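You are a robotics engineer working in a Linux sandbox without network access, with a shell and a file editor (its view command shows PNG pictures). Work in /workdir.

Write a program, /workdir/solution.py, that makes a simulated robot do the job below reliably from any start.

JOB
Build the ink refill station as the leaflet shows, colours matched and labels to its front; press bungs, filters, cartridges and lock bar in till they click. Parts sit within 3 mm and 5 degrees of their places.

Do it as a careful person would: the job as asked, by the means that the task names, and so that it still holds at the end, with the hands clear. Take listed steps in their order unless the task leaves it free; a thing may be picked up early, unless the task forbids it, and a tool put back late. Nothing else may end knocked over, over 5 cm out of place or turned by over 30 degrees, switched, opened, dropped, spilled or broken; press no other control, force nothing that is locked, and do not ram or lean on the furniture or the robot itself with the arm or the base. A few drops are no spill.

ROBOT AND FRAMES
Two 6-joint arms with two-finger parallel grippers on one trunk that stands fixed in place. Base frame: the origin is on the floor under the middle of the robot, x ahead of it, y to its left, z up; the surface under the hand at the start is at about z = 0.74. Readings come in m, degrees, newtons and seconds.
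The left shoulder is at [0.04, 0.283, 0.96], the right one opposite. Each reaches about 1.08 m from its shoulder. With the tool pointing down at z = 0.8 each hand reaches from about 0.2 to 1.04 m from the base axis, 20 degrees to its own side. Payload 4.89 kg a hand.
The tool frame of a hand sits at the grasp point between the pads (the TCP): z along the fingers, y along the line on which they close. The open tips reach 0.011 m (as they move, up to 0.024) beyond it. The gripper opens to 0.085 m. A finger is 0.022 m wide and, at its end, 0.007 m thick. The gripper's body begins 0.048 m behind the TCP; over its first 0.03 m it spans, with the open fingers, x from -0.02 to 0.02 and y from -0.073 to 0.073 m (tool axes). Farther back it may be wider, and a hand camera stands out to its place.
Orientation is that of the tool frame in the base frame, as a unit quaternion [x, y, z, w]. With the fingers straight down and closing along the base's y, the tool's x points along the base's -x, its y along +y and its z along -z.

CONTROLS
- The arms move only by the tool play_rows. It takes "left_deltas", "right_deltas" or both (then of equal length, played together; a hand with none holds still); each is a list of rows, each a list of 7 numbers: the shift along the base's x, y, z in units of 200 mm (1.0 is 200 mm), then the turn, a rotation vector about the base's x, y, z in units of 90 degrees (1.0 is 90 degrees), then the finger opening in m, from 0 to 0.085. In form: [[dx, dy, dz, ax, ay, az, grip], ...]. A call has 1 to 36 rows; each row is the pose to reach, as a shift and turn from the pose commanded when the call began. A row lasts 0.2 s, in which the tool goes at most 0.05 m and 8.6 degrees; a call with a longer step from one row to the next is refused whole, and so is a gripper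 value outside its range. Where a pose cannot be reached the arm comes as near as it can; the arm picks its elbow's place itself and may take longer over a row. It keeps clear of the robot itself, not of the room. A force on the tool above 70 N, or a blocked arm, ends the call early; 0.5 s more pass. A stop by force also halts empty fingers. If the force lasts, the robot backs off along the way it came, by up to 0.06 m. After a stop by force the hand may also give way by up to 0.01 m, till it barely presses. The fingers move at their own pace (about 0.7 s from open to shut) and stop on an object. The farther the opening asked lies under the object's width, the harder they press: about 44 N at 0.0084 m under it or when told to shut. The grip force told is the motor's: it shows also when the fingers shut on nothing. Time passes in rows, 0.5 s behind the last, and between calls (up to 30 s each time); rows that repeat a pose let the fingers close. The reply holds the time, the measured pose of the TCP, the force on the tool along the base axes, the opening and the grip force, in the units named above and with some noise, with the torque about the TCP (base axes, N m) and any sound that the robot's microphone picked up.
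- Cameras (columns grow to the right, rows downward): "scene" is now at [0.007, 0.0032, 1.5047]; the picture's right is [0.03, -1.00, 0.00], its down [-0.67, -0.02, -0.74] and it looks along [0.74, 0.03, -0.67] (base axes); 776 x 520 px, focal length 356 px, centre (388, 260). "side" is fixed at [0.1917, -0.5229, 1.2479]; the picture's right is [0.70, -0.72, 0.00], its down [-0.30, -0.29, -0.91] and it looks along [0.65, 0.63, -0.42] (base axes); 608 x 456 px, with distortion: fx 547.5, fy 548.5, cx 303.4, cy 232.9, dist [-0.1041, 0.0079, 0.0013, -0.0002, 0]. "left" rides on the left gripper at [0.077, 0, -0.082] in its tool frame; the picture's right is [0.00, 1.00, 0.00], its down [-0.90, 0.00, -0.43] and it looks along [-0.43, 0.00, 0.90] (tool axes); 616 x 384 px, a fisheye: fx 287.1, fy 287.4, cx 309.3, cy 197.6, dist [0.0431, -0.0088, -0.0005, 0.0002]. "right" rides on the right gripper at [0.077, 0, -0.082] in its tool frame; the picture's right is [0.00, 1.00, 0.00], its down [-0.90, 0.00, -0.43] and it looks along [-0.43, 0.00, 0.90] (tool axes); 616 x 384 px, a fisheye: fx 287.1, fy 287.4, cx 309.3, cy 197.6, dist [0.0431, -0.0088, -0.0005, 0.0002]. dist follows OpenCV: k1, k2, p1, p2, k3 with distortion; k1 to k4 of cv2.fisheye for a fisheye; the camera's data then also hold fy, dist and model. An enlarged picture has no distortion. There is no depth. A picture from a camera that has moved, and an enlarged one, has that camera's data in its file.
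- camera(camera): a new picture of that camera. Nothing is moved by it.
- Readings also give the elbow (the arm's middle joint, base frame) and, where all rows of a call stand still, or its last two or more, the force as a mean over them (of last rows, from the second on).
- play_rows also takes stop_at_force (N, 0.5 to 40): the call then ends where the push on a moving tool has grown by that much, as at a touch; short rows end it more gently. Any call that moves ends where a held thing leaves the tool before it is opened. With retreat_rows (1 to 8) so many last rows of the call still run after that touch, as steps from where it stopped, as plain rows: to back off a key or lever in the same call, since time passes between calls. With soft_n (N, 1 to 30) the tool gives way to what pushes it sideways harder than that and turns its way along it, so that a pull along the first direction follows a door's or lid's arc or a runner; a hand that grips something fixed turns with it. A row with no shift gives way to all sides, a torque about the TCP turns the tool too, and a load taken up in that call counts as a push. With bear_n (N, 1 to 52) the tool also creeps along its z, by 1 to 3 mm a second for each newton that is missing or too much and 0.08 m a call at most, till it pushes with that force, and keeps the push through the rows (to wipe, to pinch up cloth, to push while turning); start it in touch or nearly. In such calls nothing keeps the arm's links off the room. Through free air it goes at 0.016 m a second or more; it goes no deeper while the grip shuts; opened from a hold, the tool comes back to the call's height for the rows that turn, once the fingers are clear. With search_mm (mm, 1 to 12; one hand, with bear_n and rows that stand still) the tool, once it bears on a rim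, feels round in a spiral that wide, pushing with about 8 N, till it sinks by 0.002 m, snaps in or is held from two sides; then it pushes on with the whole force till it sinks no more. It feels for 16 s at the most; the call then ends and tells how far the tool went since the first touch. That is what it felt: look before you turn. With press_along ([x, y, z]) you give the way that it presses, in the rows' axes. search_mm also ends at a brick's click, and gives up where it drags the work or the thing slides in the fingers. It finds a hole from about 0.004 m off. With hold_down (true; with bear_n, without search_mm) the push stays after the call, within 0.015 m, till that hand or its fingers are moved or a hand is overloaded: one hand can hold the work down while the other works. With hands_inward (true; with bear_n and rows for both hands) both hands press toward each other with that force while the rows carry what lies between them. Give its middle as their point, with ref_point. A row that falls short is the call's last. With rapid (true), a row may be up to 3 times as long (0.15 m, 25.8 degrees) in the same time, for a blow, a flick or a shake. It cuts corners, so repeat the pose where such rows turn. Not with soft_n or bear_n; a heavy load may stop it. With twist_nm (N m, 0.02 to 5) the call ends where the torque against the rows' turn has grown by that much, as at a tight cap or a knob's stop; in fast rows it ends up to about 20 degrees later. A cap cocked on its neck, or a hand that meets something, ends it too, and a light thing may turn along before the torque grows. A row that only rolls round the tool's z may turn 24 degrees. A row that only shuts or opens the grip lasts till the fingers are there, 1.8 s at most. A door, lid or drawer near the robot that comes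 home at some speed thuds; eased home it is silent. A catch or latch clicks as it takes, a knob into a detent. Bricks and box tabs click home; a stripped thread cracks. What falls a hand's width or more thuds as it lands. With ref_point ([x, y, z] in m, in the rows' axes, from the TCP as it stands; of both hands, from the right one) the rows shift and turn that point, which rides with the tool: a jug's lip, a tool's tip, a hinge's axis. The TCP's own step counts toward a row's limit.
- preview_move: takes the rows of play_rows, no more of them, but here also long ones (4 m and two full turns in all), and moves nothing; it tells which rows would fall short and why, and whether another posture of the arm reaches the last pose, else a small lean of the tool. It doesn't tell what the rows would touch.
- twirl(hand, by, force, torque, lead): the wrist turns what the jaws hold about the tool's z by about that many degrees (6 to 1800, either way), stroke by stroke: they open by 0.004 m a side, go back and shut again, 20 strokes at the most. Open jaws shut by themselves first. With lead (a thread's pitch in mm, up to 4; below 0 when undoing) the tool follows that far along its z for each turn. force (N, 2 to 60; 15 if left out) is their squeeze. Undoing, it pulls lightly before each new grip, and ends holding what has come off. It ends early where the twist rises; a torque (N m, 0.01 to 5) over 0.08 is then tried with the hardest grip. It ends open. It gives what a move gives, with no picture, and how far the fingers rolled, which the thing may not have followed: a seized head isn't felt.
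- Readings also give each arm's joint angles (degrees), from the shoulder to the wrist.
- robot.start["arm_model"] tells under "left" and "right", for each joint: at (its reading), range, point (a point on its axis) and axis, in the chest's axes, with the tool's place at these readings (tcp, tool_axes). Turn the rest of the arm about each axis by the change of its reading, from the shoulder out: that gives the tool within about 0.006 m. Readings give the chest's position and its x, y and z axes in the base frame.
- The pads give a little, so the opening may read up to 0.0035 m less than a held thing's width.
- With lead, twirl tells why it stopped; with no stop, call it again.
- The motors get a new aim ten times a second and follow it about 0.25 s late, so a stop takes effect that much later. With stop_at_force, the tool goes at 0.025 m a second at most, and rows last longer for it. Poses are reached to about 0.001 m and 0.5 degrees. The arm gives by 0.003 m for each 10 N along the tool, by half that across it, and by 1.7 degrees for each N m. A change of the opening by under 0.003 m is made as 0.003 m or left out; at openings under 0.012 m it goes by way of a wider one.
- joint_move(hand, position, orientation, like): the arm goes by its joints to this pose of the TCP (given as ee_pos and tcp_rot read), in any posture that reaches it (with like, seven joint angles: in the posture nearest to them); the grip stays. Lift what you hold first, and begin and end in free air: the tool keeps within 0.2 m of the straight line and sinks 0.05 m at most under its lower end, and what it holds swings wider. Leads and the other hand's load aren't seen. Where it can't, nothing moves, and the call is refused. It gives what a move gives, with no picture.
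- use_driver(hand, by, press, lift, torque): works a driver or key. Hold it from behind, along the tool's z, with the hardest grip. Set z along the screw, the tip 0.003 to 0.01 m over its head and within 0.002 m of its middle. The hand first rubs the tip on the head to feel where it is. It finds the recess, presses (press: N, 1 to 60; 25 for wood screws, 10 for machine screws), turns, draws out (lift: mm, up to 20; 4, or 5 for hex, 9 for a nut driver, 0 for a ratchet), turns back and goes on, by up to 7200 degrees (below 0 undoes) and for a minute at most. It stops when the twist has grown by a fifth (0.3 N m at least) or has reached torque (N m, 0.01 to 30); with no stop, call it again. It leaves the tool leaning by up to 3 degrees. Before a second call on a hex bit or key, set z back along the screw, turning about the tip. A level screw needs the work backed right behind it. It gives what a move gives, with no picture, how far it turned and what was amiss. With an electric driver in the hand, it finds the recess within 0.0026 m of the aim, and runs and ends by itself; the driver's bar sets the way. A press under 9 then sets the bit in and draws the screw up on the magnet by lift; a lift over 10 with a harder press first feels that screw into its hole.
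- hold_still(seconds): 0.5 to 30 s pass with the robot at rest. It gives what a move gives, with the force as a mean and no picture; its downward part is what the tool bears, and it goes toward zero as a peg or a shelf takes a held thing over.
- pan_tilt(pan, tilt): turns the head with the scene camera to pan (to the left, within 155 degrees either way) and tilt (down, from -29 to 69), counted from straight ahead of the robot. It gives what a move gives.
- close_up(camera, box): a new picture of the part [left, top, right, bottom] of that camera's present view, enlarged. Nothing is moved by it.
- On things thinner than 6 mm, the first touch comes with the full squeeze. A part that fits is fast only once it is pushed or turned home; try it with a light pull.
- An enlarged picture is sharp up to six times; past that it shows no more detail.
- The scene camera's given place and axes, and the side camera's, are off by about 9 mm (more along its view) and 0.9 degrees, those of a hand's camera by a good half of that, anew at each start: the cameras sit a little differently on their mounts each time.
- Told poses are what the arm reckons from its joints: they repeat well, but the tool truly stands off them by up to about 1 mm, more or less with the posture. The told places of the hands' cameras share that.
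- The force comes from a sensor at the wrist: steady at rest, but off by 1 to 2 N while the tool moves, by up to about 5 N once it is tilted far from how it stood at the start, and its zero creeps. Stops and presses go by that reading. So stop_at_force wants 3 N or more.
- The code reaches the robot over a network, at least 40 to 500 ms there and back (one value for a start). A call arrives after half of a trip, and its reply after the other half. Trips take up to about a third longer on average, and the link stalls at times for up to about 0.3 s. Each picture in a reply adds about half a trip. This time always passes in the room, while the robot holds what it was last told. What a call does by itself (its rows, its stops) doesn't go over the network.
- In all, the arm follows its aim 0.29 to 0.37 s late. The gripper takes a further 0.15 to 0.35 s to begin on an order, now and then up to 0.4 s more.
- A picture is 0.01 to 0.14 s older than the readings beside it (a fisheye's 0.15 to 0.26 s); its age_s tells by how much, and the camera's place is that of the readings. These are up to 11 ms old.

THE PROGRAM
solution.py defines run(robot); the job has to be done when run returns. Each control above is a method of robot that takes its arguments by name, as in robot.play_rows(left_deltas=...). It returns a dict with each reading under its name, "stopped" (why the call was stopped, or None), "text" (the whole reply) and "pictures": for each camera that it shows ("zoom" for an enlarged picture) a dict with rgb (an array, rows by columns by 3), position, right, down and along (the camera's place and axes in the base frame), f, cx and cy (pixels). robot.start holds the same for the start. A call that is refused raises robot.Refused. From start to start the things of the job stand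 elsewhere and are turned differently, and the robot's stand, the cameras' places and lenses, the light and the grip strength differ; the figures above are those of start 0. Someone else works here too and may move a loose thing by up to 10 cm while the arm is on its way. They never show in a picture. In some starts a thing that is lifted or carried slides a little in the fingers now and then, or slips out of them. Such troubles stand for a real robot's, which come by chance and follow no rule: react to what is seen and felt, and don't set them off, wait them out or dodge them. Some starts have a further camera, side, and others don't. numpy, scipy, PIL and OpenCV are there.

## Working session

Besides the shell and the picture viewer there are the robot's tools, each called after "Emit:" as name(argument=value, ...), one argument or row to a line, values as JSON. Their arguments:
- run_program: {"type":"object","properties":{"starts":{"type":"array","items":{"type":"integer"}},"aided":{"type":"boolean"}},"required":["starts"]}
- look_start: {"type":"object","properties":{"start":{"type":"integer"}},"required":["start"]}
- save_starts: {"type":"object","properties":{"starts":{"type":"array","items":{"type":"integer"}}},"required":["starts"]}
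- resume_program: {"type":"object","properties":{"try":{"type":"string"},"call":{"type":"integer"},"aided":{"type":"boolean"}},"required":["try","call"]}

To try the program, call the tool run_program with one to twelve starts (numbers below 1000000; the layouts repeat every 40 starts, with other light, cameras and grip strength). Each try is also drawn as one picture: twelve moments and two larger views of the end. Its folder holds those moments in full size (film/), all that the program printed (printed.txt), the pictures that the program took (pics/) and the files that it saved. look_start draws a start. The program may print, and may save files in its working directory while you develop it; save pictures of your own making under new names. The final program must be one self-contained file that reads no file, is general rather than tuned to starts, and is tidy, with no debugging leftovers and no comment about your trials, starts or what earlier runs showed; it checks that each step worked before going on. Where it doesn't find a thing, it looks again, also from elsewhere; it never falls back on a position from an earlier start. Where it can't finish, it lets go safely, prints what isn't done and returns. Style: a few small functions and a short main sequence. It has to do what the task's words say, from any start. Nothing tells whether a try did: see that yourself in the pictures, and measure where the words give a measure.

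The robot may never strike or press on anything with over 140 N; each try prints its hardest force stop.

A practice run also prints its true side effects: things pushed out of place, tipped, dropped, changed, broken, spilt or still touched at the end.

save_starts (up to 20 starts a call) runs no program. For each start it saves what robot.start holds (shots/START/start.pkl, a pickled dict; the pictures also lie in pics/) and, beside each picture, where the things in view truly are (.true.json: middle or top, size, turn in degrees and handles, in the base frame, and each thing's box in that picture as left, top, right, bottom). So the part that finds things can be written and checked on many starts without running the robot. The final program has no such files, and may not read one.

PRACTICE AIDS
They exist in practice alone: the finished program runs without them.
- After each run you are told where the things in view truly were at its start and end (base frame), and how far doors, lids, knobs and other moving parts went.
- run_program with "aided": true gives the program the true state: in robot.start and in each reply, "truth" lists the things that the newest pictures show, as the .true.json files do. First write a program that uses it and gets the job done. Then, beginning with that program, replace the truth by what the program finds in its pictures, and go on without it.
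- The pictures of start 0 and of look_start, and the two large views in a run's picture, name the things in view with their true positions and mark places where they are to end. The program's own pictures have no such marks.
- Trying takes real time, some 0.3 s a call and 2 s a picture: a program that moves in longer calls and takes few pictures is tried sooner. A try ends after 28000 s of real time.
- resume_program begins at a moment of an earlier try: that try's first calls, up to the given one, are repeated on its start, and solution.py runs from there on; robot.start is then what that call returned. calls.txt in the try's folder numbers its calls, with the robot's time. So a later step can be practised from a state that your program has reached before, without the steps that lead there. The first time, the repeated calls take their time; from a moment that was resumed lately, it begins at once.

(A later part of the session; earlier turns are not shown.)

```bash
cd /workdir && wc -l src/*.py && cat src/a_shapes.py
```

```text
  287 src/a_shapes.py
  217 src/b_vision.py
  145 src/c_arm.py
  374 src/d_job.py
 1023 total
"""Builds the ink refill station.

Every thing has a simple solid model. The hand cameras find these models and fit them to the edges
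in a picture, before each grasp, before each insertion and after it. Lengths are in mm, angles in
degrees, and poses are 4x4 matrices. A thing's own x points from its front to its back.
"""
import functools
import itertools
from types import SimpleNamespace

import cv2
import numpy as np
from numpy.linalg import inv, norm
from scipy.spatial.transform import Rotation

TABLE = 740
UP = np.array([0, 0, 1.])


class Setback(Exception):
    """A step did not work out."""


# ---------------------------------------------------------------- geometry

def pose(x=0, y=0, z=0, rx=0, ry=0, rz=0):
    matrix = np.eye(4)
    matrix[:3, :3] = cv2.Rodrigues(np.radians([rx, ry, rz], dtype=float))[0]
    matrix[:3, 3] = x, y, z
    return matrix


def coordinates(matrix):
    return np.r_[matrix[:3, 3], Rotation.from_matrix(matrix[:3, :3]).as_rotvec(degrees=True)]


def put(matrix, points):
    return points @ matrix[:3, :3].T + matrix[:3, 3]


def unit(vectors):
    return vectors / (norm(vectors, axis=-1, keepdims=True) + 1e-9)


def grid(*axes):
    return np.stack(np.meshgrid(*axes), -1).reshape(-1, len(axes)).astype(float)


class Solid:
    """An upright convex prism of one tone, with its top, bottom and upright edges rounded by bevels."""

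    def __init__(self, ring, bottom, top, tone, bevels=0):
        sides = len(ring)
        low, high = (np.c_[ring, np.full(sides, z)] for z in (bottom, top))
        next_low, next_high = np.roll(low, -1, 0), np.roll(high, -1, 0)
        out, up = np.cross(unit(next_low - low), UP), np.tile(UP, (sides, 1))
        self.tone = list(TONES).index(tone)
        self.middle, self.half = (low.min(0) + high.max(0)) / 2, (high.max(0) - low.min(0)) / 2
        self.normals = np.r_[out, [UP, -UP]]
        self.offsets = np.r_[(out * low).sum(1), top, -bottom]
        start, end = np.r_[high, low, next_low], np.r_[next_high, next_low, next_high]
        counts = np.clip(norm(end - start, axis=1) / (2.5 if sides == 4 else 1), 1, 20).astype(int)
        counts[sides:] *= top - bottom > 1
        edge = np.repeat(np.arange(3 * sides), counts)
        share = np.concatenate([np.linspace(0, 1, count + 2)[1:-1] for count in counts])
        sharp = (edge < 2 * sides) | (sides == 4)
        self.edges = np.c_[start[edge] + share[:, None] * (end - start)[edge], unit(end - start)[edge],
                           np.r_[out, out, out][edge], np.r_[up, -up, np.roll(out, -1, 0)][edge],
                           np.broadcast_to(bevels, 3)[edge // sides] * sharp, sharp]

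    def depth(self, eye, rays, grow):
        rate = self.normals @ rays.T + 1e-9
        steps = (self.offsets + grow - self.normals @ eye)[:, None] / rate
        entry = np.where(rate < 0, steps, 0).max(0)
        return np.where(entry < np.where(rate > 0, steps, np.inf).min(0), entry, np.inf)


def block(x, y, length, width, *rest):
    return Solid([x, y] + np.array([(-1, -1), (1, -1), (1, 1), (-1, 1)]) * [length / 2, width / 2], *rest)


def rod(x, y, radius, *rest):
    angles = np.arange(24) * np.pi / 12
    return Solid([x, y] + radius * np.c_[np.cos(angles), np.sin(angles)], *rest)


class Thing:
    """Solids at a pose, which is kept relative to whatever carries them."""

    def __init__(self, solids, name='', parent=None):
        self.solids, self.name, self.parent, self.local = solids, name, parent, np.eye(4)
        self.middles = np.array([solid.middle for solid in solids])
        self.halves = np.array([solid.half for solid in solids])
        low, high = (self.middles - self.halves).min(0), (self.middles + self.halves).max(0)
        self.box, self.middle, self.radius = grid(*zip(low, high)), (low + high) / 2, norm(high - low) / 2
        self.edges = np.concatenate([solid.edges for solid in solids])
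        self.known = False

    @property
    def pose(self):
        return self.parent.pose @ self.local if self.parent else self.local

    @property
    def centre(self):
        return put(self.pose, self.middle)

    @property
    def corners(self):
        return put(self.pose, self.box)

    def set(self, world, parent=None):
        self.parent, self.local = parent, inv(parent.pose) @ world if parent else world

    def resting(self, turn, x, y, level=TABLE):
        """Its pose with that turn, its main solid over a point and its lowest edge at a level."""
        middle = put(turn, self.middles[0])
        return pose(x - middle[0], y - middle[1], level - put(turn, self.edges[:, :3])[:, 2].min()) @ turn

    def boxes(self, at):
        """The middles, axes and half sizes of its solids."""
        return put(at, self.middles), np.tile(at[:3, :3].T, (len(self.solids), 1, 1)), self.halves


def cast(things, eye, rays, grow=0):
    """How many of its own lengths each ray goes till it meets a thing, and the tone there."""
    depths, tones = np.full(len(rays), np.inf), np.zeros(len(rays), int)
    directions = unit(rays)
    for thing in things:
        back, way = inv(thing.pose), thing.centre - eye
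        near = np.flatnonzero(way @ way - (directions @ way) ** 2 < (thing.radius + 2) ** 2)
        origin, turned = put(back, eye), rays[near] @ back[:3, :3].T
        for solid in thing.solids if len(near) else ():
            depth = solid.depth(origin, turned, grow)
            hit = depth < depths[near]
            depths[near[hit]], tones[near[hit]] = depth[hit], solid.tone
    return depths, tones


def clearance(ours, theirs):
    """The least gap between two lists of box sets, by their separating axes."""
    (p, a, h), (q, b, k) = ([np.concatenate(x) for x in zip(*boxes)] for boxes in (ours, theirs))
    i, j = np.nonzero(norm(p[:, None] - q, axis=2) < norm(h, axis=1)[:, None] + norm(k, axis=1) + 50)
    crossed = np.cross(a[i][:, :, None], b[j][:, None]).reshape(-1, 9, 3)
    axes = unit(np.concatenate([a[i], b[j], crossed + 1e-5], 1))
    spans = np.concatenate([a[i] * h[i][..., None], b[j] * k[j][..., None]], 1)
    gaps = abs(np.einsum('nij,nj->ni', axes, p[i] - q[j])) - abs(axes @ spans.transpose(0, 2, 1)).sum(2)
    return gaps.max(1).min(initial=50)


# ---------------------------------------------------------------- the kit and the hand

# Colour relative to the table's; lowest and highest hue, saturation and value that pass for it.
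TONES = {
    'table': ((1, 1, 1), (0, 0, 0), (360, 1, 9)),
    'pale': ((1.03, 1.05, 1.1), (0, 0, .35), (360, .3, 9)),
    'white': ((1.03, 1.05, 1.1), (0, 0, .5), (360, .25, 9)),
    'grey': ((.85, .87, .9), (0, 0, .3), (360, .25, 9)),
    'clear': ((.68, .74, .8), (0, 0, .35), (360, .3, 1)),
    'pad': ((.55, .55, .58), (0, 0, 0), (360, .4, .9)),
    'dark': ((.36, .38, .44), (0, 0, 0), (360, .4, .7)),
    'black': ((.2, .21, .23), (0, 0, 0), (360, .4, .6)),
    'cyan': ((.25, .7, 1), (185, .25, .2), (225, 1, 9)),
    'magenta': ((.97, .27, .62), (300, .25, .2), (355, 1, 9)),
    'yellow': ((1.05, .9, .22), (41, .25, .3), (70, 1, 9)),
    'green': ((.3, .65, .43), (115, .3, .2), (165, 1, 9)),
    'wood': ((.78, .62, .42), (22, .25, .2), (41, .7, 9)),
}
COLOURS = np.array([colour for colour, _, _ in TONES.values()])
PALE, COOL = list(TONES).index('pale'), np.array([-5, 0, 5])  # A filter is only a little bluer than the table.
SLOTS = {'black': 51.15, 'cyan': 17.05, 'magenta': -17.05, 'yellow': -51.15}
TABLE_TOP = Thing([block(800, 0, 2000, 2000, TABLE - 30, TABLE, 'table')])


def base_shape():
    solids = [block(0, 0, 164, 190, 0, 14, 'dark', 2), block(40.2, 0, 57.5, 141, 14, 37.7, 'dark')]
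    for ink, y in SLOTS.items():
        solids += [block(-75.7, y, 9.3, 16.3, 14, 14.1, ink), block(-44.1, y, 51, 23, 14, 27.6, 'dark'),
                   block(-6, y, 26.9, 29.6, 14, 14.1, 'white'), block(-6, y, 22.9, 25.8, 14, 14.12, ink)]
    for side in (1, -1):
        solids += [block(-44.1, side * 80.3, 16, 16, 14, 56.4, 'dark', 1),
                   rod(-44.1, side * 80.3, 2.6, 56.4, 65.7, 'grey', 1),
                   block(40.2, side * 75, 68, 10.5, 14, 68, 'dark', 1),
                   block(40.2, side * 72.3, 58.2, 5, 68, 78, 'dark', 1)]
    return solids


def tank_shape(ink):
    return [block(0, 0, 51.8, 27.6, 0, 53.4, ink, (0, 1, 2.6)), block(-25.9, 0, .4, 20.2, 26.6, 53.4, 'white'),
            block(0, 0, 51.8, 27.6, 53.4, 70.3, 'white', (1.7, 0, 2.6)), rod(-12, 0, 7.8, 70.3, 79.4, ink),
            rod(14, 0, 6.3, 70.3, 79.4, 'white'), rod(14, 0, 4.2, 79.4, 79.5, 'pad')]


def cartridge_shape(ink):
    return [block(0, 0, 44, 15.9, 38.7, 42, ink, .7), block(0, 0, 44, 15.9, 0, 38.7, 'grey', .7),
            block(-22, 0, .4, 13.1, 16.2, 36, ink)]


def bung_shape(ink):
    return [rod(0, 0, 8, 8.2, 19, ink, (1.2, 0, 0)), rod(0, 0, 4.45, 0, 8.2, ink, (0, 1.7, 0))]


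def filter_shape():
    return [rod(0, 0, 9.05, 8.4, 17.4, 'pale', (.7, 0, 0)), rod(0, 0, 2.6, 17.4, 23.1, 'pale'),
            rod(0, 0, 3, 0, 8.4, 'pale', (0, 2, 0))]


def bar_shape():
    return [block(0, 0, 18, 178.2, 0, 7.6, 'green'), block(0, 0, 12.3, 50, 7.6, 20.5, 'green', 1.5)]


def hood_shape():
    return [block(0, 0, 13.4, 50, 49.2, 64, 'dark', 1.5), block(0, 0, 65.5, 156.5, 0, 49.2, 'clear', .5)]


def fingertip(opening):
    """How far the fingers reach beyond the tool's origin."""
    return np.sqrt(57.5 ** 2 - (opening / 2 - 5.7) ** 2) - 35.1


def hand_shape(opening):
    """The pads, and the links with the palm."""
    tip, inside = fingertip(opening), opening / 2
    links = [(22, 0, 1.55, 37.3, 0, 'black'), (22, 1.55, 6.6, 37.3, 0, 'pad'), (15, 6.6, 13, 38, 5, 'black'),
             (39, 1, 14, 52, 38, 'black'), (27, 10, 31, 58, 42, 'black')]
    solids = [block(0, side * (inside + (near + far) / 2), width, far - near, tip - back, tip - front, tone)
              for width, near, far, back, front, tone in links for side in (1, -1)]
    return solids[:4], solids[4:] + [block(0, 0, 39, 124 + opening / 7, -100, tip - 58, 'black'),
                                     block(0, 0, 76, 80, -190, -65, 'black')]


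class Part(Thing):
    """A thing with a seat on a holder, which it enters from above by a certain depth."""

    def __init__(self, name, solids, holder, seat, entry, grips, clicks=True, symmetry=1):
        super().__init__(solids, name)
        self.holder, self.seat, self.entry, self.grips = holder, pose(*seat), entry, grips
        self.clicks, self.clicked = clicks, False
        self.turns = np.array([pose(rz=360 * k / symmetry) for k in range(symmetry)])

    @property
    def goal(self):
        return self.holder.pose @ self.seat

    @property
    def home(self):
        errors = [coordinates(inv(self.goal @ turn) @ self.pose) for turn in self.turns]
        placed = any(norm(error[:3]) < 3 and norm(error[3:]) < 5 for error in errors)
        return self.known and placed and (self.clicked or not self.clicks)

    def attitudes(self, tilts, yaws):
        """The turns that tilt it by some angles, with its top toward some headings."""
        spins = range(0, 360 // len(self.turns), 90)
        return [pose(rz=yaw) @ pose(ry=tilt) @ pose(rz=spin) for yaw, tilt, spin in grid(yaws, tilts, spins)]

    def grasps(self):
        """Tool poses in its own frame, the widths held and how poor each hold is."""
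        found = []
        for (middle, width, face, depths), flip, lean in itertools.product(self.grips, (0, 180), range(0, 360, 5)):
            frame = middle @ pose(rz=flip) @ pose(ry=lean)
            inside = (np.divide(face, 2) / (abs(pose(ry=lean)[::2, 2]) + 1e-6)).min()
            for depth, aside in itertools.product(depths, (0, 4, -4, 7, -7)):
                grasp = frame @ pose(aside, 0, -fingertip(width) - max(inside - depth, -2.5))
                found.append((grasp, width, 30 * (1 - depth / depths[0]) + aside ** 2 / 4))
        return [np.array(column) for column in zip(*found)]


def kit():
    """The base, the tray and the parts in the leaflet's order."""
    base, tray = Thing(base_shape(), 'base'), Thing([block(0, 0, 71, 151, 0, 16.7, 'wood')], 'tray')
    # A grip: a frame between two faces, their distance along its y, their size, and how far the pads overlap them.
    tank_grips = [(pose(z=35, rz=90), 52, (28, 70), (20, 13)), (pose(z=35), 28, (52, 70), (20, 13))]
    cartridge_grips = [(pose(z=21, rz=90), 44, (16, 42), (14, 9)), (pose(z=21), 16, (44, 42), (14, 9, 4.5))]
    bung_grips = [(pose(z=14), 16, (1, 10), (7, 5.5)), (pose(z=9.5, rx=90), 19, (5, 5), (5,))]
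    filter_grips = [(pose(z=13), 18, (1, 9), (6.5, 5)), (pose(z=11.5, rx=90), 23, (4, 4), (5,))]
    bar_grips, hood_grips = [(pose(z=14), 50, (12, 13), (9, 7))], [(pose(z=56.5), 50, (13, 15), (10, 7))]
    tanks, bungs, filters, cartridges = [], [], [], []
    for ink, y in SLOTS.items():
        tank = Part(f'{ink} tank', tank_shape(ink), base, (40.2, y, 14), 24, tank_grips, clicks=False)
        tanks.append(tank)
        bungs.append(Part(f'{ink} bung', bung_shape(ink), tank, (-12, 0, 70.4), 9, bung_grips, symmetry=24))
        filters.append(Part(f'filter for {ink}', filter_shape(), tank, (14, 0, 70.9), 9, filter_grips, symmetry=24))
        cartridges.append(Part(f'{ink} cartridge', cartridge_shape(ink), base, (-44.1, y, 14), 14, cartridge_grips))
    bar = Part('lock bar', bar_shape(), base, (-44.1, 0, 56.4), 9.5, bar_grips, symmetry=2)
    hood = Part('hood', hood_shape(), base, (40.2, 0, 68), 10, hood_grips, clicks=False, symmetry=2)
    return SimpleNamespace(base=base, tray=tray, tanks=tanks, plugs=bungs + filters, cartridges=cartridges,
                           bar=bar, hood=hood, parts=tanks + bungs + filters + cartridges + [bar, hood])
```

```bash
cd /workdir && cat src/b_vision.py
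```

```text
# ---------------------------------------------------------------- seeing

MOUNT = pose(76.9, 0, -82.2, ry=-25.48) @ pose(rz=90)
FLAT, LOOSE = (9, 9, 0, 0, 0, 9), (9, 9, 9, 9, 9, 9)


class View:
    """A picture from a hand's camera, with the table's colour taken as white."""

    def __init__(self, arm, picture):
        self.arm, self.focal = arm, picture['f']
        self.middle = np.array([picture['cx'], picture['cy']]) - .5
        axes = Rotation.from_matrix(np.c_[picture['right'], picture['down'], picture['along']])
        self.told = pose(*np.multiply(picture['position'], 1000), *axes.as_rotvec(degrees=True)) @ inv(MOUNT)
        if arm.white is None:
            arm.white = np.median(picture['rgb'][:150], axis=(0, 1))
        self.image = cv2.GaussianBlur(np.float32(picture['rgb'] / arm.white), (0, 0), 1)
        hsv = cv2.cvtColor(self.image, cv2.COLOR_RGB2HSV)
        self.passes = np.stack([cv2.inRange(hsv, low, high) > 0 for _, low, high in TONES.values()], -1)
        self.size = np.array(self.image.shape[1::-1])
        self.pads, self.links = (Thing(solids, parent=self) for solids in hand_shape(arm.width))

    @property
    def pose(self):
        return self.arm.offset.local @ self.told

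    @property
    def camera(self):
        return self.pose @ MOUNT @ self.arm.lens.local

    def project(self, points):
        seen = put(inv(self.camera), points)
        return seen[..., :2] / np.maximum(seen[..., 2:], 1) * self.focal + self.middle

    def rays(self, pixels):
        return np.c_[(pixels - self.middle) / self.focal, np.ones(len(pixels))] @ self.camera[:3, :3].T

    def outline(self, thing, scene, band):
        """The points of a thing's edges that are in sight, and the tones at a distance to both sides."""
        at, eye = thing.pose, self.camera[:3, 3]
        others = [other for other in (self.pads, self.links, *scene) if other is not thing]
        points, along, one, two, bevel, sharp = np.split(thing.edges, [3, 6, 9, 12, 13], 1)
        sight = put(inv(at), eye) - points
        facing = [(sight * normal).sum(1, keepdims=True) > 0 for normal in (one, two)]
        across = unit(np.cross(along, sight))
        across *= np.where((across * (one + two)).sum(1, keepdims=True) > 0, 1, -1)
        rim = facing[0] != facing[1]
        rays = put(at, points) - eye
        points = put(at, points + bevel * (np.where(rim, across, unit(one + two)) - one - two))
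        pixels = self.project(points)
        keep = (rim | facing[0] & (sharp > 0))[:, 0] & ((pixels > 5) & (pixels < self.size - 5)).all(1)
        keep[keep] = cast([thing], eye, rays[keep], -.15)[0] > 1
        keep[keep] = cast(others, eye, rays[keep], .5)[0] > .995
        points, across, pixels = points[keep], across[keep] @ at[:3, :3].T, pixels[keep]
        normals = unit(self.project(points + along[keep] @ at[:3, :3].T) - pixels)[:, ::-1] * [1, -1]
        scale = ((self.project(points + across) - pixels) * normals).sum(1)
        inner, outer = (cast([thing, *others], eye, points - eye + k * across)[1] for k in (-band, band))
        change, faint = COLOURS[outer] - COLOURS[inner], (inner == PALE) & (outer == 0)
        probe, jump = np.where(faint[:, None], -COOL, unit(change)), np.where(faint, .45, norm(change, axis=1))
        bold, plain = jump > .35, (inner != outer) | (inner == PALE)
        return SimpleNamespace(points=points, pixels=pixels, normals=normals * np.sign(scale)[:, None],
                               scale=abs(scale), inner=inner, outer=outer, probe=probe, jump=jump, bold=bold,
                               weight=np.where(bold, 1, np.where(plain, .25, .05)))

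    def support(self, thing, scene, band=1.3, shifts=np.zeros((1, 3))):
        """The share of a thing's outline that the picture bears out, for each shift of the thing, and its extent."""
        line = self.outline(thing, scene, band)
        use = np.flatnonzero(line.weight > .1)
        if len(use) < 12:
            return np.zeros(len(shifts)), 0
        extent = line.weight[use].sum()
        use = use[::1 + len(use) * len(shifts) // 50000]
        pixels = self.project(line.points[use] + shifts[:, None])
        step = line.normals[use] * np.maximum(band * line.scale[use], 2)[:, None]
        change, likely = 0, True
        for sign, tone in (-1, line.inner[use]), (1, line.outer[use]):
            column, row = np.clip(pixels + sign * step + .5, 0, self.size - 1).astype(int).transpose(2, 0, 1)
            change = change + sign * self.image[row, column]
            likely = likely & self.passes[row, column, tone]
        contrast = np.where(line.bold[use], (change * line.probe[use]).sum(2) / (.35 * line.jump[use] + 1e-9),
                            norm(change, axis=2) / .08)
        return (likely * np.clip(contrast, 0, 1)) @ line.weight[use] / line.weight[use].sum(), extent

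    def nearest_edges(self, line, reach):
        """Where the picture has a fitting edge across each point of an outline, and how plain it is."""
        reach = max(2, round(reach * np.median(line.scale)))
        steps = np.arange(-reach - 2, reach + 3)
        profile = 0
        for aside in (-2, 0, 2):
            start = line.pixels + aside * line.normals[:, ::-1] * [1, -1]
            spots = np.float32(start[:, None] + steps[:, None] * line.normals[:, None])
            profile += cv2.remap(self.image, spots, None, cv2.INTER_LINEAR, borderMode=cv2.BORDER_REPLICATE)
        slope = (profile[:, 2:] - profile[:, :-2]) / 6
        slope = np.where(line.bold[:, None], (slope * line.probe[:, None]).sum(2), norm(slope, axis=2))
        peaks = slope[:, 1:-1].clip(0) * (slope[:, 1:-1] >= np.maximum(slope[:, :-2], slope[:, 2:]))
        best = (peaks * np.exp(-1.4 * (steps[2:-2] / reach) ** 2)).argmax(1)
        before, peak, after = (slope[np.arange(len(best)), best + k] for k in range(3))
        fraction = np.clip((before - after) / np.minimum(before - 2 * peak + after, -1e-6), -1, 1) / 2
        plain = np.clip(peaks[np.arange(len(best)), best] / .06, 0, 1) ** 2
        return line.pixels + (steps[best + 2] + fraction)[:, None] * line.normals, plain


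def fit(sights, free, scene, reaches=(5, 3, 1.5, .8, .6)):
    """Adjusts poses till the things lie on the edges in their views.

    sights holds pairs of a view and a thing, free pairs of an owner of a pose and its six spreads.
    """
    spreads = np.array([spread for _, spread in free], float)
    firsts, loose = [owner.local for owner, _ in free], spreads > 0
    state = np.zeros(loose.sum())

    def misses(values):
        changes = np.zeros(spreads.shape)
        changes[loose] = values * spreads[loose]
        for (owner, _), first, change in zip(free, firsts, changes):
            pivot = pose(*put(first, getattr(owner, 'middle', np.zeros(3))))
            owner.local = pivot @ pose(*change) @ inv(pivot) @ first
        return np.concatenate([((view.project(put(thing.pose, own)) - found) * line.normals).sum(1) / line.scale
                               for view, thing, line, own, found, _ in matches])

    for reach in reaches:
        matches = []
        for view, thing in sights:
            line = view.outline(thing, scene, .8)
            if len(line.points):
                own = put(inv(thing.pose), line.points)
                matches.append((view, thing, line, own, *view.nearest_edges(line, reach)))
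        if not matches:
            return
        trust = np.concatenate([line.weight * plain for _, _, line, _, _, plain in matches])
        slack = np.concatenate([np.maximum(reach / 3, .8 / match[2].scale) for match in matches])
        miss, step = misses(state), np.zeros(len(state))
        slopes = np.array([misses(state + nudge) - miss for nudge in np.eye(len(state)) / 1000]).T * 1000
        for wide in (3, 2, 1.5, 1, 1, 1):
            weight = 10 * trust / (1 + ((miss + slopes @ step) / slack / wide) ** 2) ** 2
            step = -np.linalg.solve(slopes.T * weight @ slopes + np.eye(len(state)),
                                    slopes.T @ (weight * miss) + state)
        state = state + step
        misses(state)


def read_label(views, cartridge):
    """Turns a cartridge's model so that its front is the end with print on it."""
    sights = [unit(put(inv(cartridge.pose), view.camera[:3, 3]))[0] for view in views]
    best = np.argmax(np.abs(sights))
    view, end = views[best], np.sign(sights[best])
    face = grid([22 * end], np.linspace(-5.5, 5.5, 20), np.linspace(21, 31, 20)).reshape(20, 20, 3)
    seen = cv2.remap(view.image, np.float32(view.project(put(cartridge.pose, face))), None, cv2.INTER_LINEAR)
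    if (norm(seen.std(0).mean(0)) > .15 * seen.mean()) != (end < 0):
        cartridge.local = cartridge.local @ pose(rz=180)


def blobs(view, thing, scene):
    """Rays to the patches of a thing's main tone that no known thing explains, each as far as what it meets."""
    main, eye = thing.solids[0], view.camera[:3, 3]
    image, passes = view.image[::3, ::3], view.passes[::3, ::3]
    rays = view.rays(3 * grid(range(image.shape[1]), range(image.shape[0])))
    expected = cast([view.pads, view.links, *scene], eye, rays)[1].reshape(len(image), -1, 1)
    explained = (cv2.dilate(np.uint8(expected == np.arange(len(TONES))), np.ones((5, 5))) & passes)[..., 1:].any(2)
    unlike = .55 - image @ COOL if main.tone == PALE else norm(image - COLOURS[main.tone], axis=2)
    patches = [cv2.connectedComponentsWithStats(np.uint8(passes[..., main.tone] & ~explained & (unlike < limit)))
               for limit in (.15, .25, .4, 9)]
    rays = view.rays(3 * np.concatenate([middles[1:] for *_, middles in patches]))
    areas = np.concatenate([stats[1:, cv2.CC_STAT_AREA] for *_, stats, _ in patches])
    depths = cast([TABLE_TOP, *scene], eye, rays)[0]
    sizes = 3 * np.sqrt(areas) * depths / view.focal / norm(main.half)
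    places = []
    for index in np.argsort(abs(sizes - 1) + np.repeat([0, .1, .2, .6], [count - 1 for count, *_ in patches])):
        place = eye + min(depths[index], 1e4) * rays[index]
        if .2 < sizes[index] < 5 and place[0] < 1110 and all(norm(place - x) > thing.radius / 2 for x in places):
            places.append(place)
    return places[:6]


def stances(view, thing, place, turns, levels):
    """Poses in which a thing would hide a place, for each turn and each level to rest on."""
    ray = place - view.camera[:3, 3]
    for turn, level in itertools.product(turns, levels):
        height = put(thing.resting(turn, 0, 0, level), thing.middles[0])[2]
        yield thing.resting(turn, *(place + ray / ray[2] * (height - place[2]))[:2], level)


def search(views, thing, scene, guesses, spreads=FLAT, apart=6):
    """The poses near any of the guesses in which a thing fits the pictures best."""
    band, middle = thing.radius / 12, pose(*thing.middle)
    shifts = grid(np.arange(-8, 9), np.arange(-8, 9), [0]) * band
    model, rough, fine, best = Thing(thing.solids), [], [], []

    def evidence(doubt, *options):
        return sum((shares - doubt) * extent for shares, extent in (view.support(model, *options) for view in views))

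    for guess in guesses:
        model.set(guess)
        near = [other for other in scene if norm(other.centre - model.centre) < other.radius + model.radius]
        scores = evidence(.2, near, band, shifts)
        rough.append((scores.max(), pose(*shifts[scores.argmax()]) @ guess))
    for _, guess in sorted(rough, key=lambda entry: -entry[0])[:10 * len(views)]:
        model.set(guess)
        fit([(view, model) for view in views], [(model, spreads)], scene, (2 * band, band, band / 2, 1, 1))
        fine.append((evidence(.4, scene, min(band * .7, 1.3))[0], model.pose))
    for score, guess in sorted(fine, key=lambda entry: -entry[0]):
        if score > 0 and all(norm(coordinates(inv(guess @ middle) @ other @ middle)[:apart]) > 10 for other in best):
            best.append(guess)
    return best[:2]


def find_pads(view):
    """Sets the camera's place on its mount from how it sees its own finger pads."""
    lens, shifts, results = view.arm.lens, grid(*[np.arange(-14, 15, 2)] * 3), []
    shares = np.concatenate([view.support(view.pads, [], 1.5, some)[0] for some in np.array_split(shifts, 15)])
    for shift in shifts[np.argsort(-shares)[:6]] @ view.camera[:3, :3]:
        lens.local = pose(*-shift)
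        fit([(view, view.pads)], [(lens, (9, 9, 9, .6, .6, .6))], [], (3, 2, 1, .6, .6))
        results.append((view.support(view.pads, [], .5)[0][0], lens.local))
    lens.local = max(results, key=lambda entry: entry[0])[1]
```

```bash
cd /workdir && cat src/c_arm.py
```

```text
# ---------------------------------------------------------------- moving

DOWN = pose(ry=180)
STIFFNESS = 2.1  # N for each mm that the arm gives.


def raised(at, height):
    return pose(z=height) @ at


def withdrawn(at, distance):
    """A tool pose moved as steeply upward as the plane of the pads allows."""
    return pose(*distance * unit(UP - at[2, 1] * at[:3, 1])) @ at


@functools.cache
def whole_hand(opening):
    return Thing(sum(hand_shape(opening), [block(77, 0, 40, 40, -102, -62, 'black')]))


class Arm:
    """One arm with its hand and camera."""

    def __init__(self, robot, side):
        self.robot, self.side, self.sign = robot, side, 1 if side == 'left' else -1
        self.shoulder = np.array([60, 420 * self.sign, 960])
        self.parking = pose(480, 430 * self.sign, 1000) @ DOWN
        self.lens, self.offset = SimpleNamespace(local=np.eye(4)), SimpleNamespace(local=np.eye(4))
        self.white, self.held, self.held_width, self.grip = None, None, 0, 85
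        self.told, self.bias, self.clicked = np.eye(4), np.zeros(3), False
        self.read(robot.start)

    @property
    def pose(self):
        return self.offset.local @ self.told

    def read(self, reply):
        before = self.told
        turn = Rotation.from_quat(reply[f'{self.side}_tcp_rot']).as_rotvec(degrees=True)
        self.told = pose(*np.multiply(reply[f'{self.side}_ee_pos'], 1000) + self.bias, *turn)
        self.width, self.load = 1000 * reply[f'{self.side}_width'], reply[f'{self.side}_force'][2]
        self.clicked |= 'snap' in str(reply.get('heard'))
        if self.held and self.width < self.held_width - 7:
            lost, self.held = self.held, None
            lost.set(pose(*.6 * (before - self.told)[:3, 3]) @ lost.pose)
            lost.known = False
            raise Setback('it slipped out of the fingers')

    def play(self, path, **options):
        """Plays one row for each pose of a path."""
        rows = []
        for at in path:
            shift, turn = (at - self.pose)[:3, 3], coordinates(at @ inv(self.pose))[3:]
            rows.append(np.r_[shift / 200, turn / 90, self.grip / 1000].tolist())
        reply = self.robot.play_rows(**{f'{self.side}_deltas': rows}, **options)
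        self.read(reply)
        return reply

    def move(self, *stops, step=35, **options):
        """Goes straight from stop to stop; tells whether it got through."""
        path = [self.pose]
        for stop in stops:
            start, end = coordinates(path[-1] @ DOWN), coordinates(stop @ DOWN)
            rows = int(max(norm((end - start)[:3]) / step, norm((end - start)[3:]) / 7.5)) + 1
            path += [pose(*place) @ DOWN for place in np.linspace(start, end, rows + 1)[1:]] + [stop]
        for piece in np.array_split(path[1:], len(path) // 24 + 1):
            if self.play(piece, **options)['stopped'] or norm((piece[-1] - self.pose)[:3, 3]) > 12:
                return False
        return True

        self.grip = opening
        self.play([self.pose] * 2)

    def push(self, at, force):
        """Pushes down toward a tool pose and eases off again; tells how far above it the tool was stopped."""
        free = self.load
        self.move(raised(at, -force / STIFFNESS), step=2, stop_at_force=force + 5)
        self.move(raised(self.pose, (self.load - free) / STIFFNESS))
        return self.pose[2, 3] - at[2, 3]

    def release(self, onto=None):
        self.held.set(self.held.pose, onto)
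        self.held = None
        self.set_grip(self.width + 6)
        self.move(withdrawn(self.pose, 40), step=12)

    def wrist(self, at):
        """The middles of the three wrist joints, for one tool pose or many."""
        last = at[..., :3, 3] - 242 * at[..., :3, 2]
        x, y = last[..., 0] - self.shoulder[0], last[..., 1] - self.shoulder[1]
        heading = np.arctan2(y, x) + self.sign * np.arcsin(134 / np.maximum(np.hypot(x, y), 134))
        axis = np.stack([-np.sin(heading), np.cos(heading), 0 * heading], -1)
        middle = last - 100 * unit(np.cross(at[..., :3, 2], axis))
        return np.array([last, middle, middle + 134 * self.sign * axis])

    def spare_reach(self, at):
        return 808 - norm(self.wrist(at)[2] - self.shoulder, axis=-1)

    def strain(self, at):
        """How awkward it is to come down to each tool pose; infinite where the arm cannot."""
        lean = np.degrees(np.arccos(np.clip(-at[..., 2, 2], -1, 1)))
        yaw = abs(np.degrees(np.arctan2(at[..., 0, 1] + at[..., 1, 0], at[..., 1, 1] - at[..., 0, 0])))
        spare = self.spare_reach(raised(at, 45))
        strain = lean ** 2 / 60 + yaw ** 2 / 1000 + np.maximum(0, 60 - spare) / 10
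        return np.where((lean < 56) & (yaw < 136) & (spare > 0), strain, np.inf)

    def within_reach(self, at):
        while self.spare_reach(at) < 0:
            at = pose(*4 * unit(self.shoulder[:2] - at[:2, 3])) @ at
        return at

    def has_room(self, at, width, play, obstacles):
        """Whether hand and wrist keep clear there, with the fingers open by some play around a width."""
        ours = [whole_hand(width + play).boxes(at @ pose(z=fingertip(width) - fingertip(width + play) + .5)),
                (self.wrist(at), np.tile(np.eye(3), (3, 1, 1)), np.full((3, 3), 65))]
        return clearance(ours, obstacles) > .5

    def vantage(self, point, distance, yaw=0, slant=0):
        """A tool pose from which the camera sees a point."""
        seen_at = put(MOUNT, distance * np.array([0, -.1, 1]))
        for lean in range(0, 41, 5):
            at = pose(*point, ry=-lean) @ pose(rz=yaw) @ pose(ry=180 - slant) @ pose(*-seen_at)
            if self.spare_reach(at) > 0:
                break
        return self.within_reach(at)

    def picture(self, box):
        view = View(self, self.robot.close_up(camera=self.side, box=box)['pictures']['zoom'])
        self.bias += (view.told - self.told)[:3, 3] / 3
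        self.told = view.told
        return view

    def look(self, points, margin=15):
        """An enlarged picture that holds the points."""
        lens = self.robot.start['pictures'][self.side]
        around = (points[:, None] + grid(*[(-margin, margin)] * 2, [0])).reshape(-1, 3)
        seen = unit(put(inv(self.pose @ MOUNT @ self.lens.local), around))
        pixels = unit(seen[:, :2]) * np.arccos(seen[:, 2:]) * lens['f'] + [lens['cx'], lens['cy']]
        size = np.array(lens['rgb'].shape[1::-1])
        middle = np.clip((pixels.min(0) + pixels.max(0)) / 2, 55, size - 55)
        half = np.minimum(np.clip(np.ptp(pixels, axis=0).max() / 2, 55, 220), np.minimum(middle, size - middle))
        return self.picture([int(value) for value in (*(middle - half), *(middle + half))])
```

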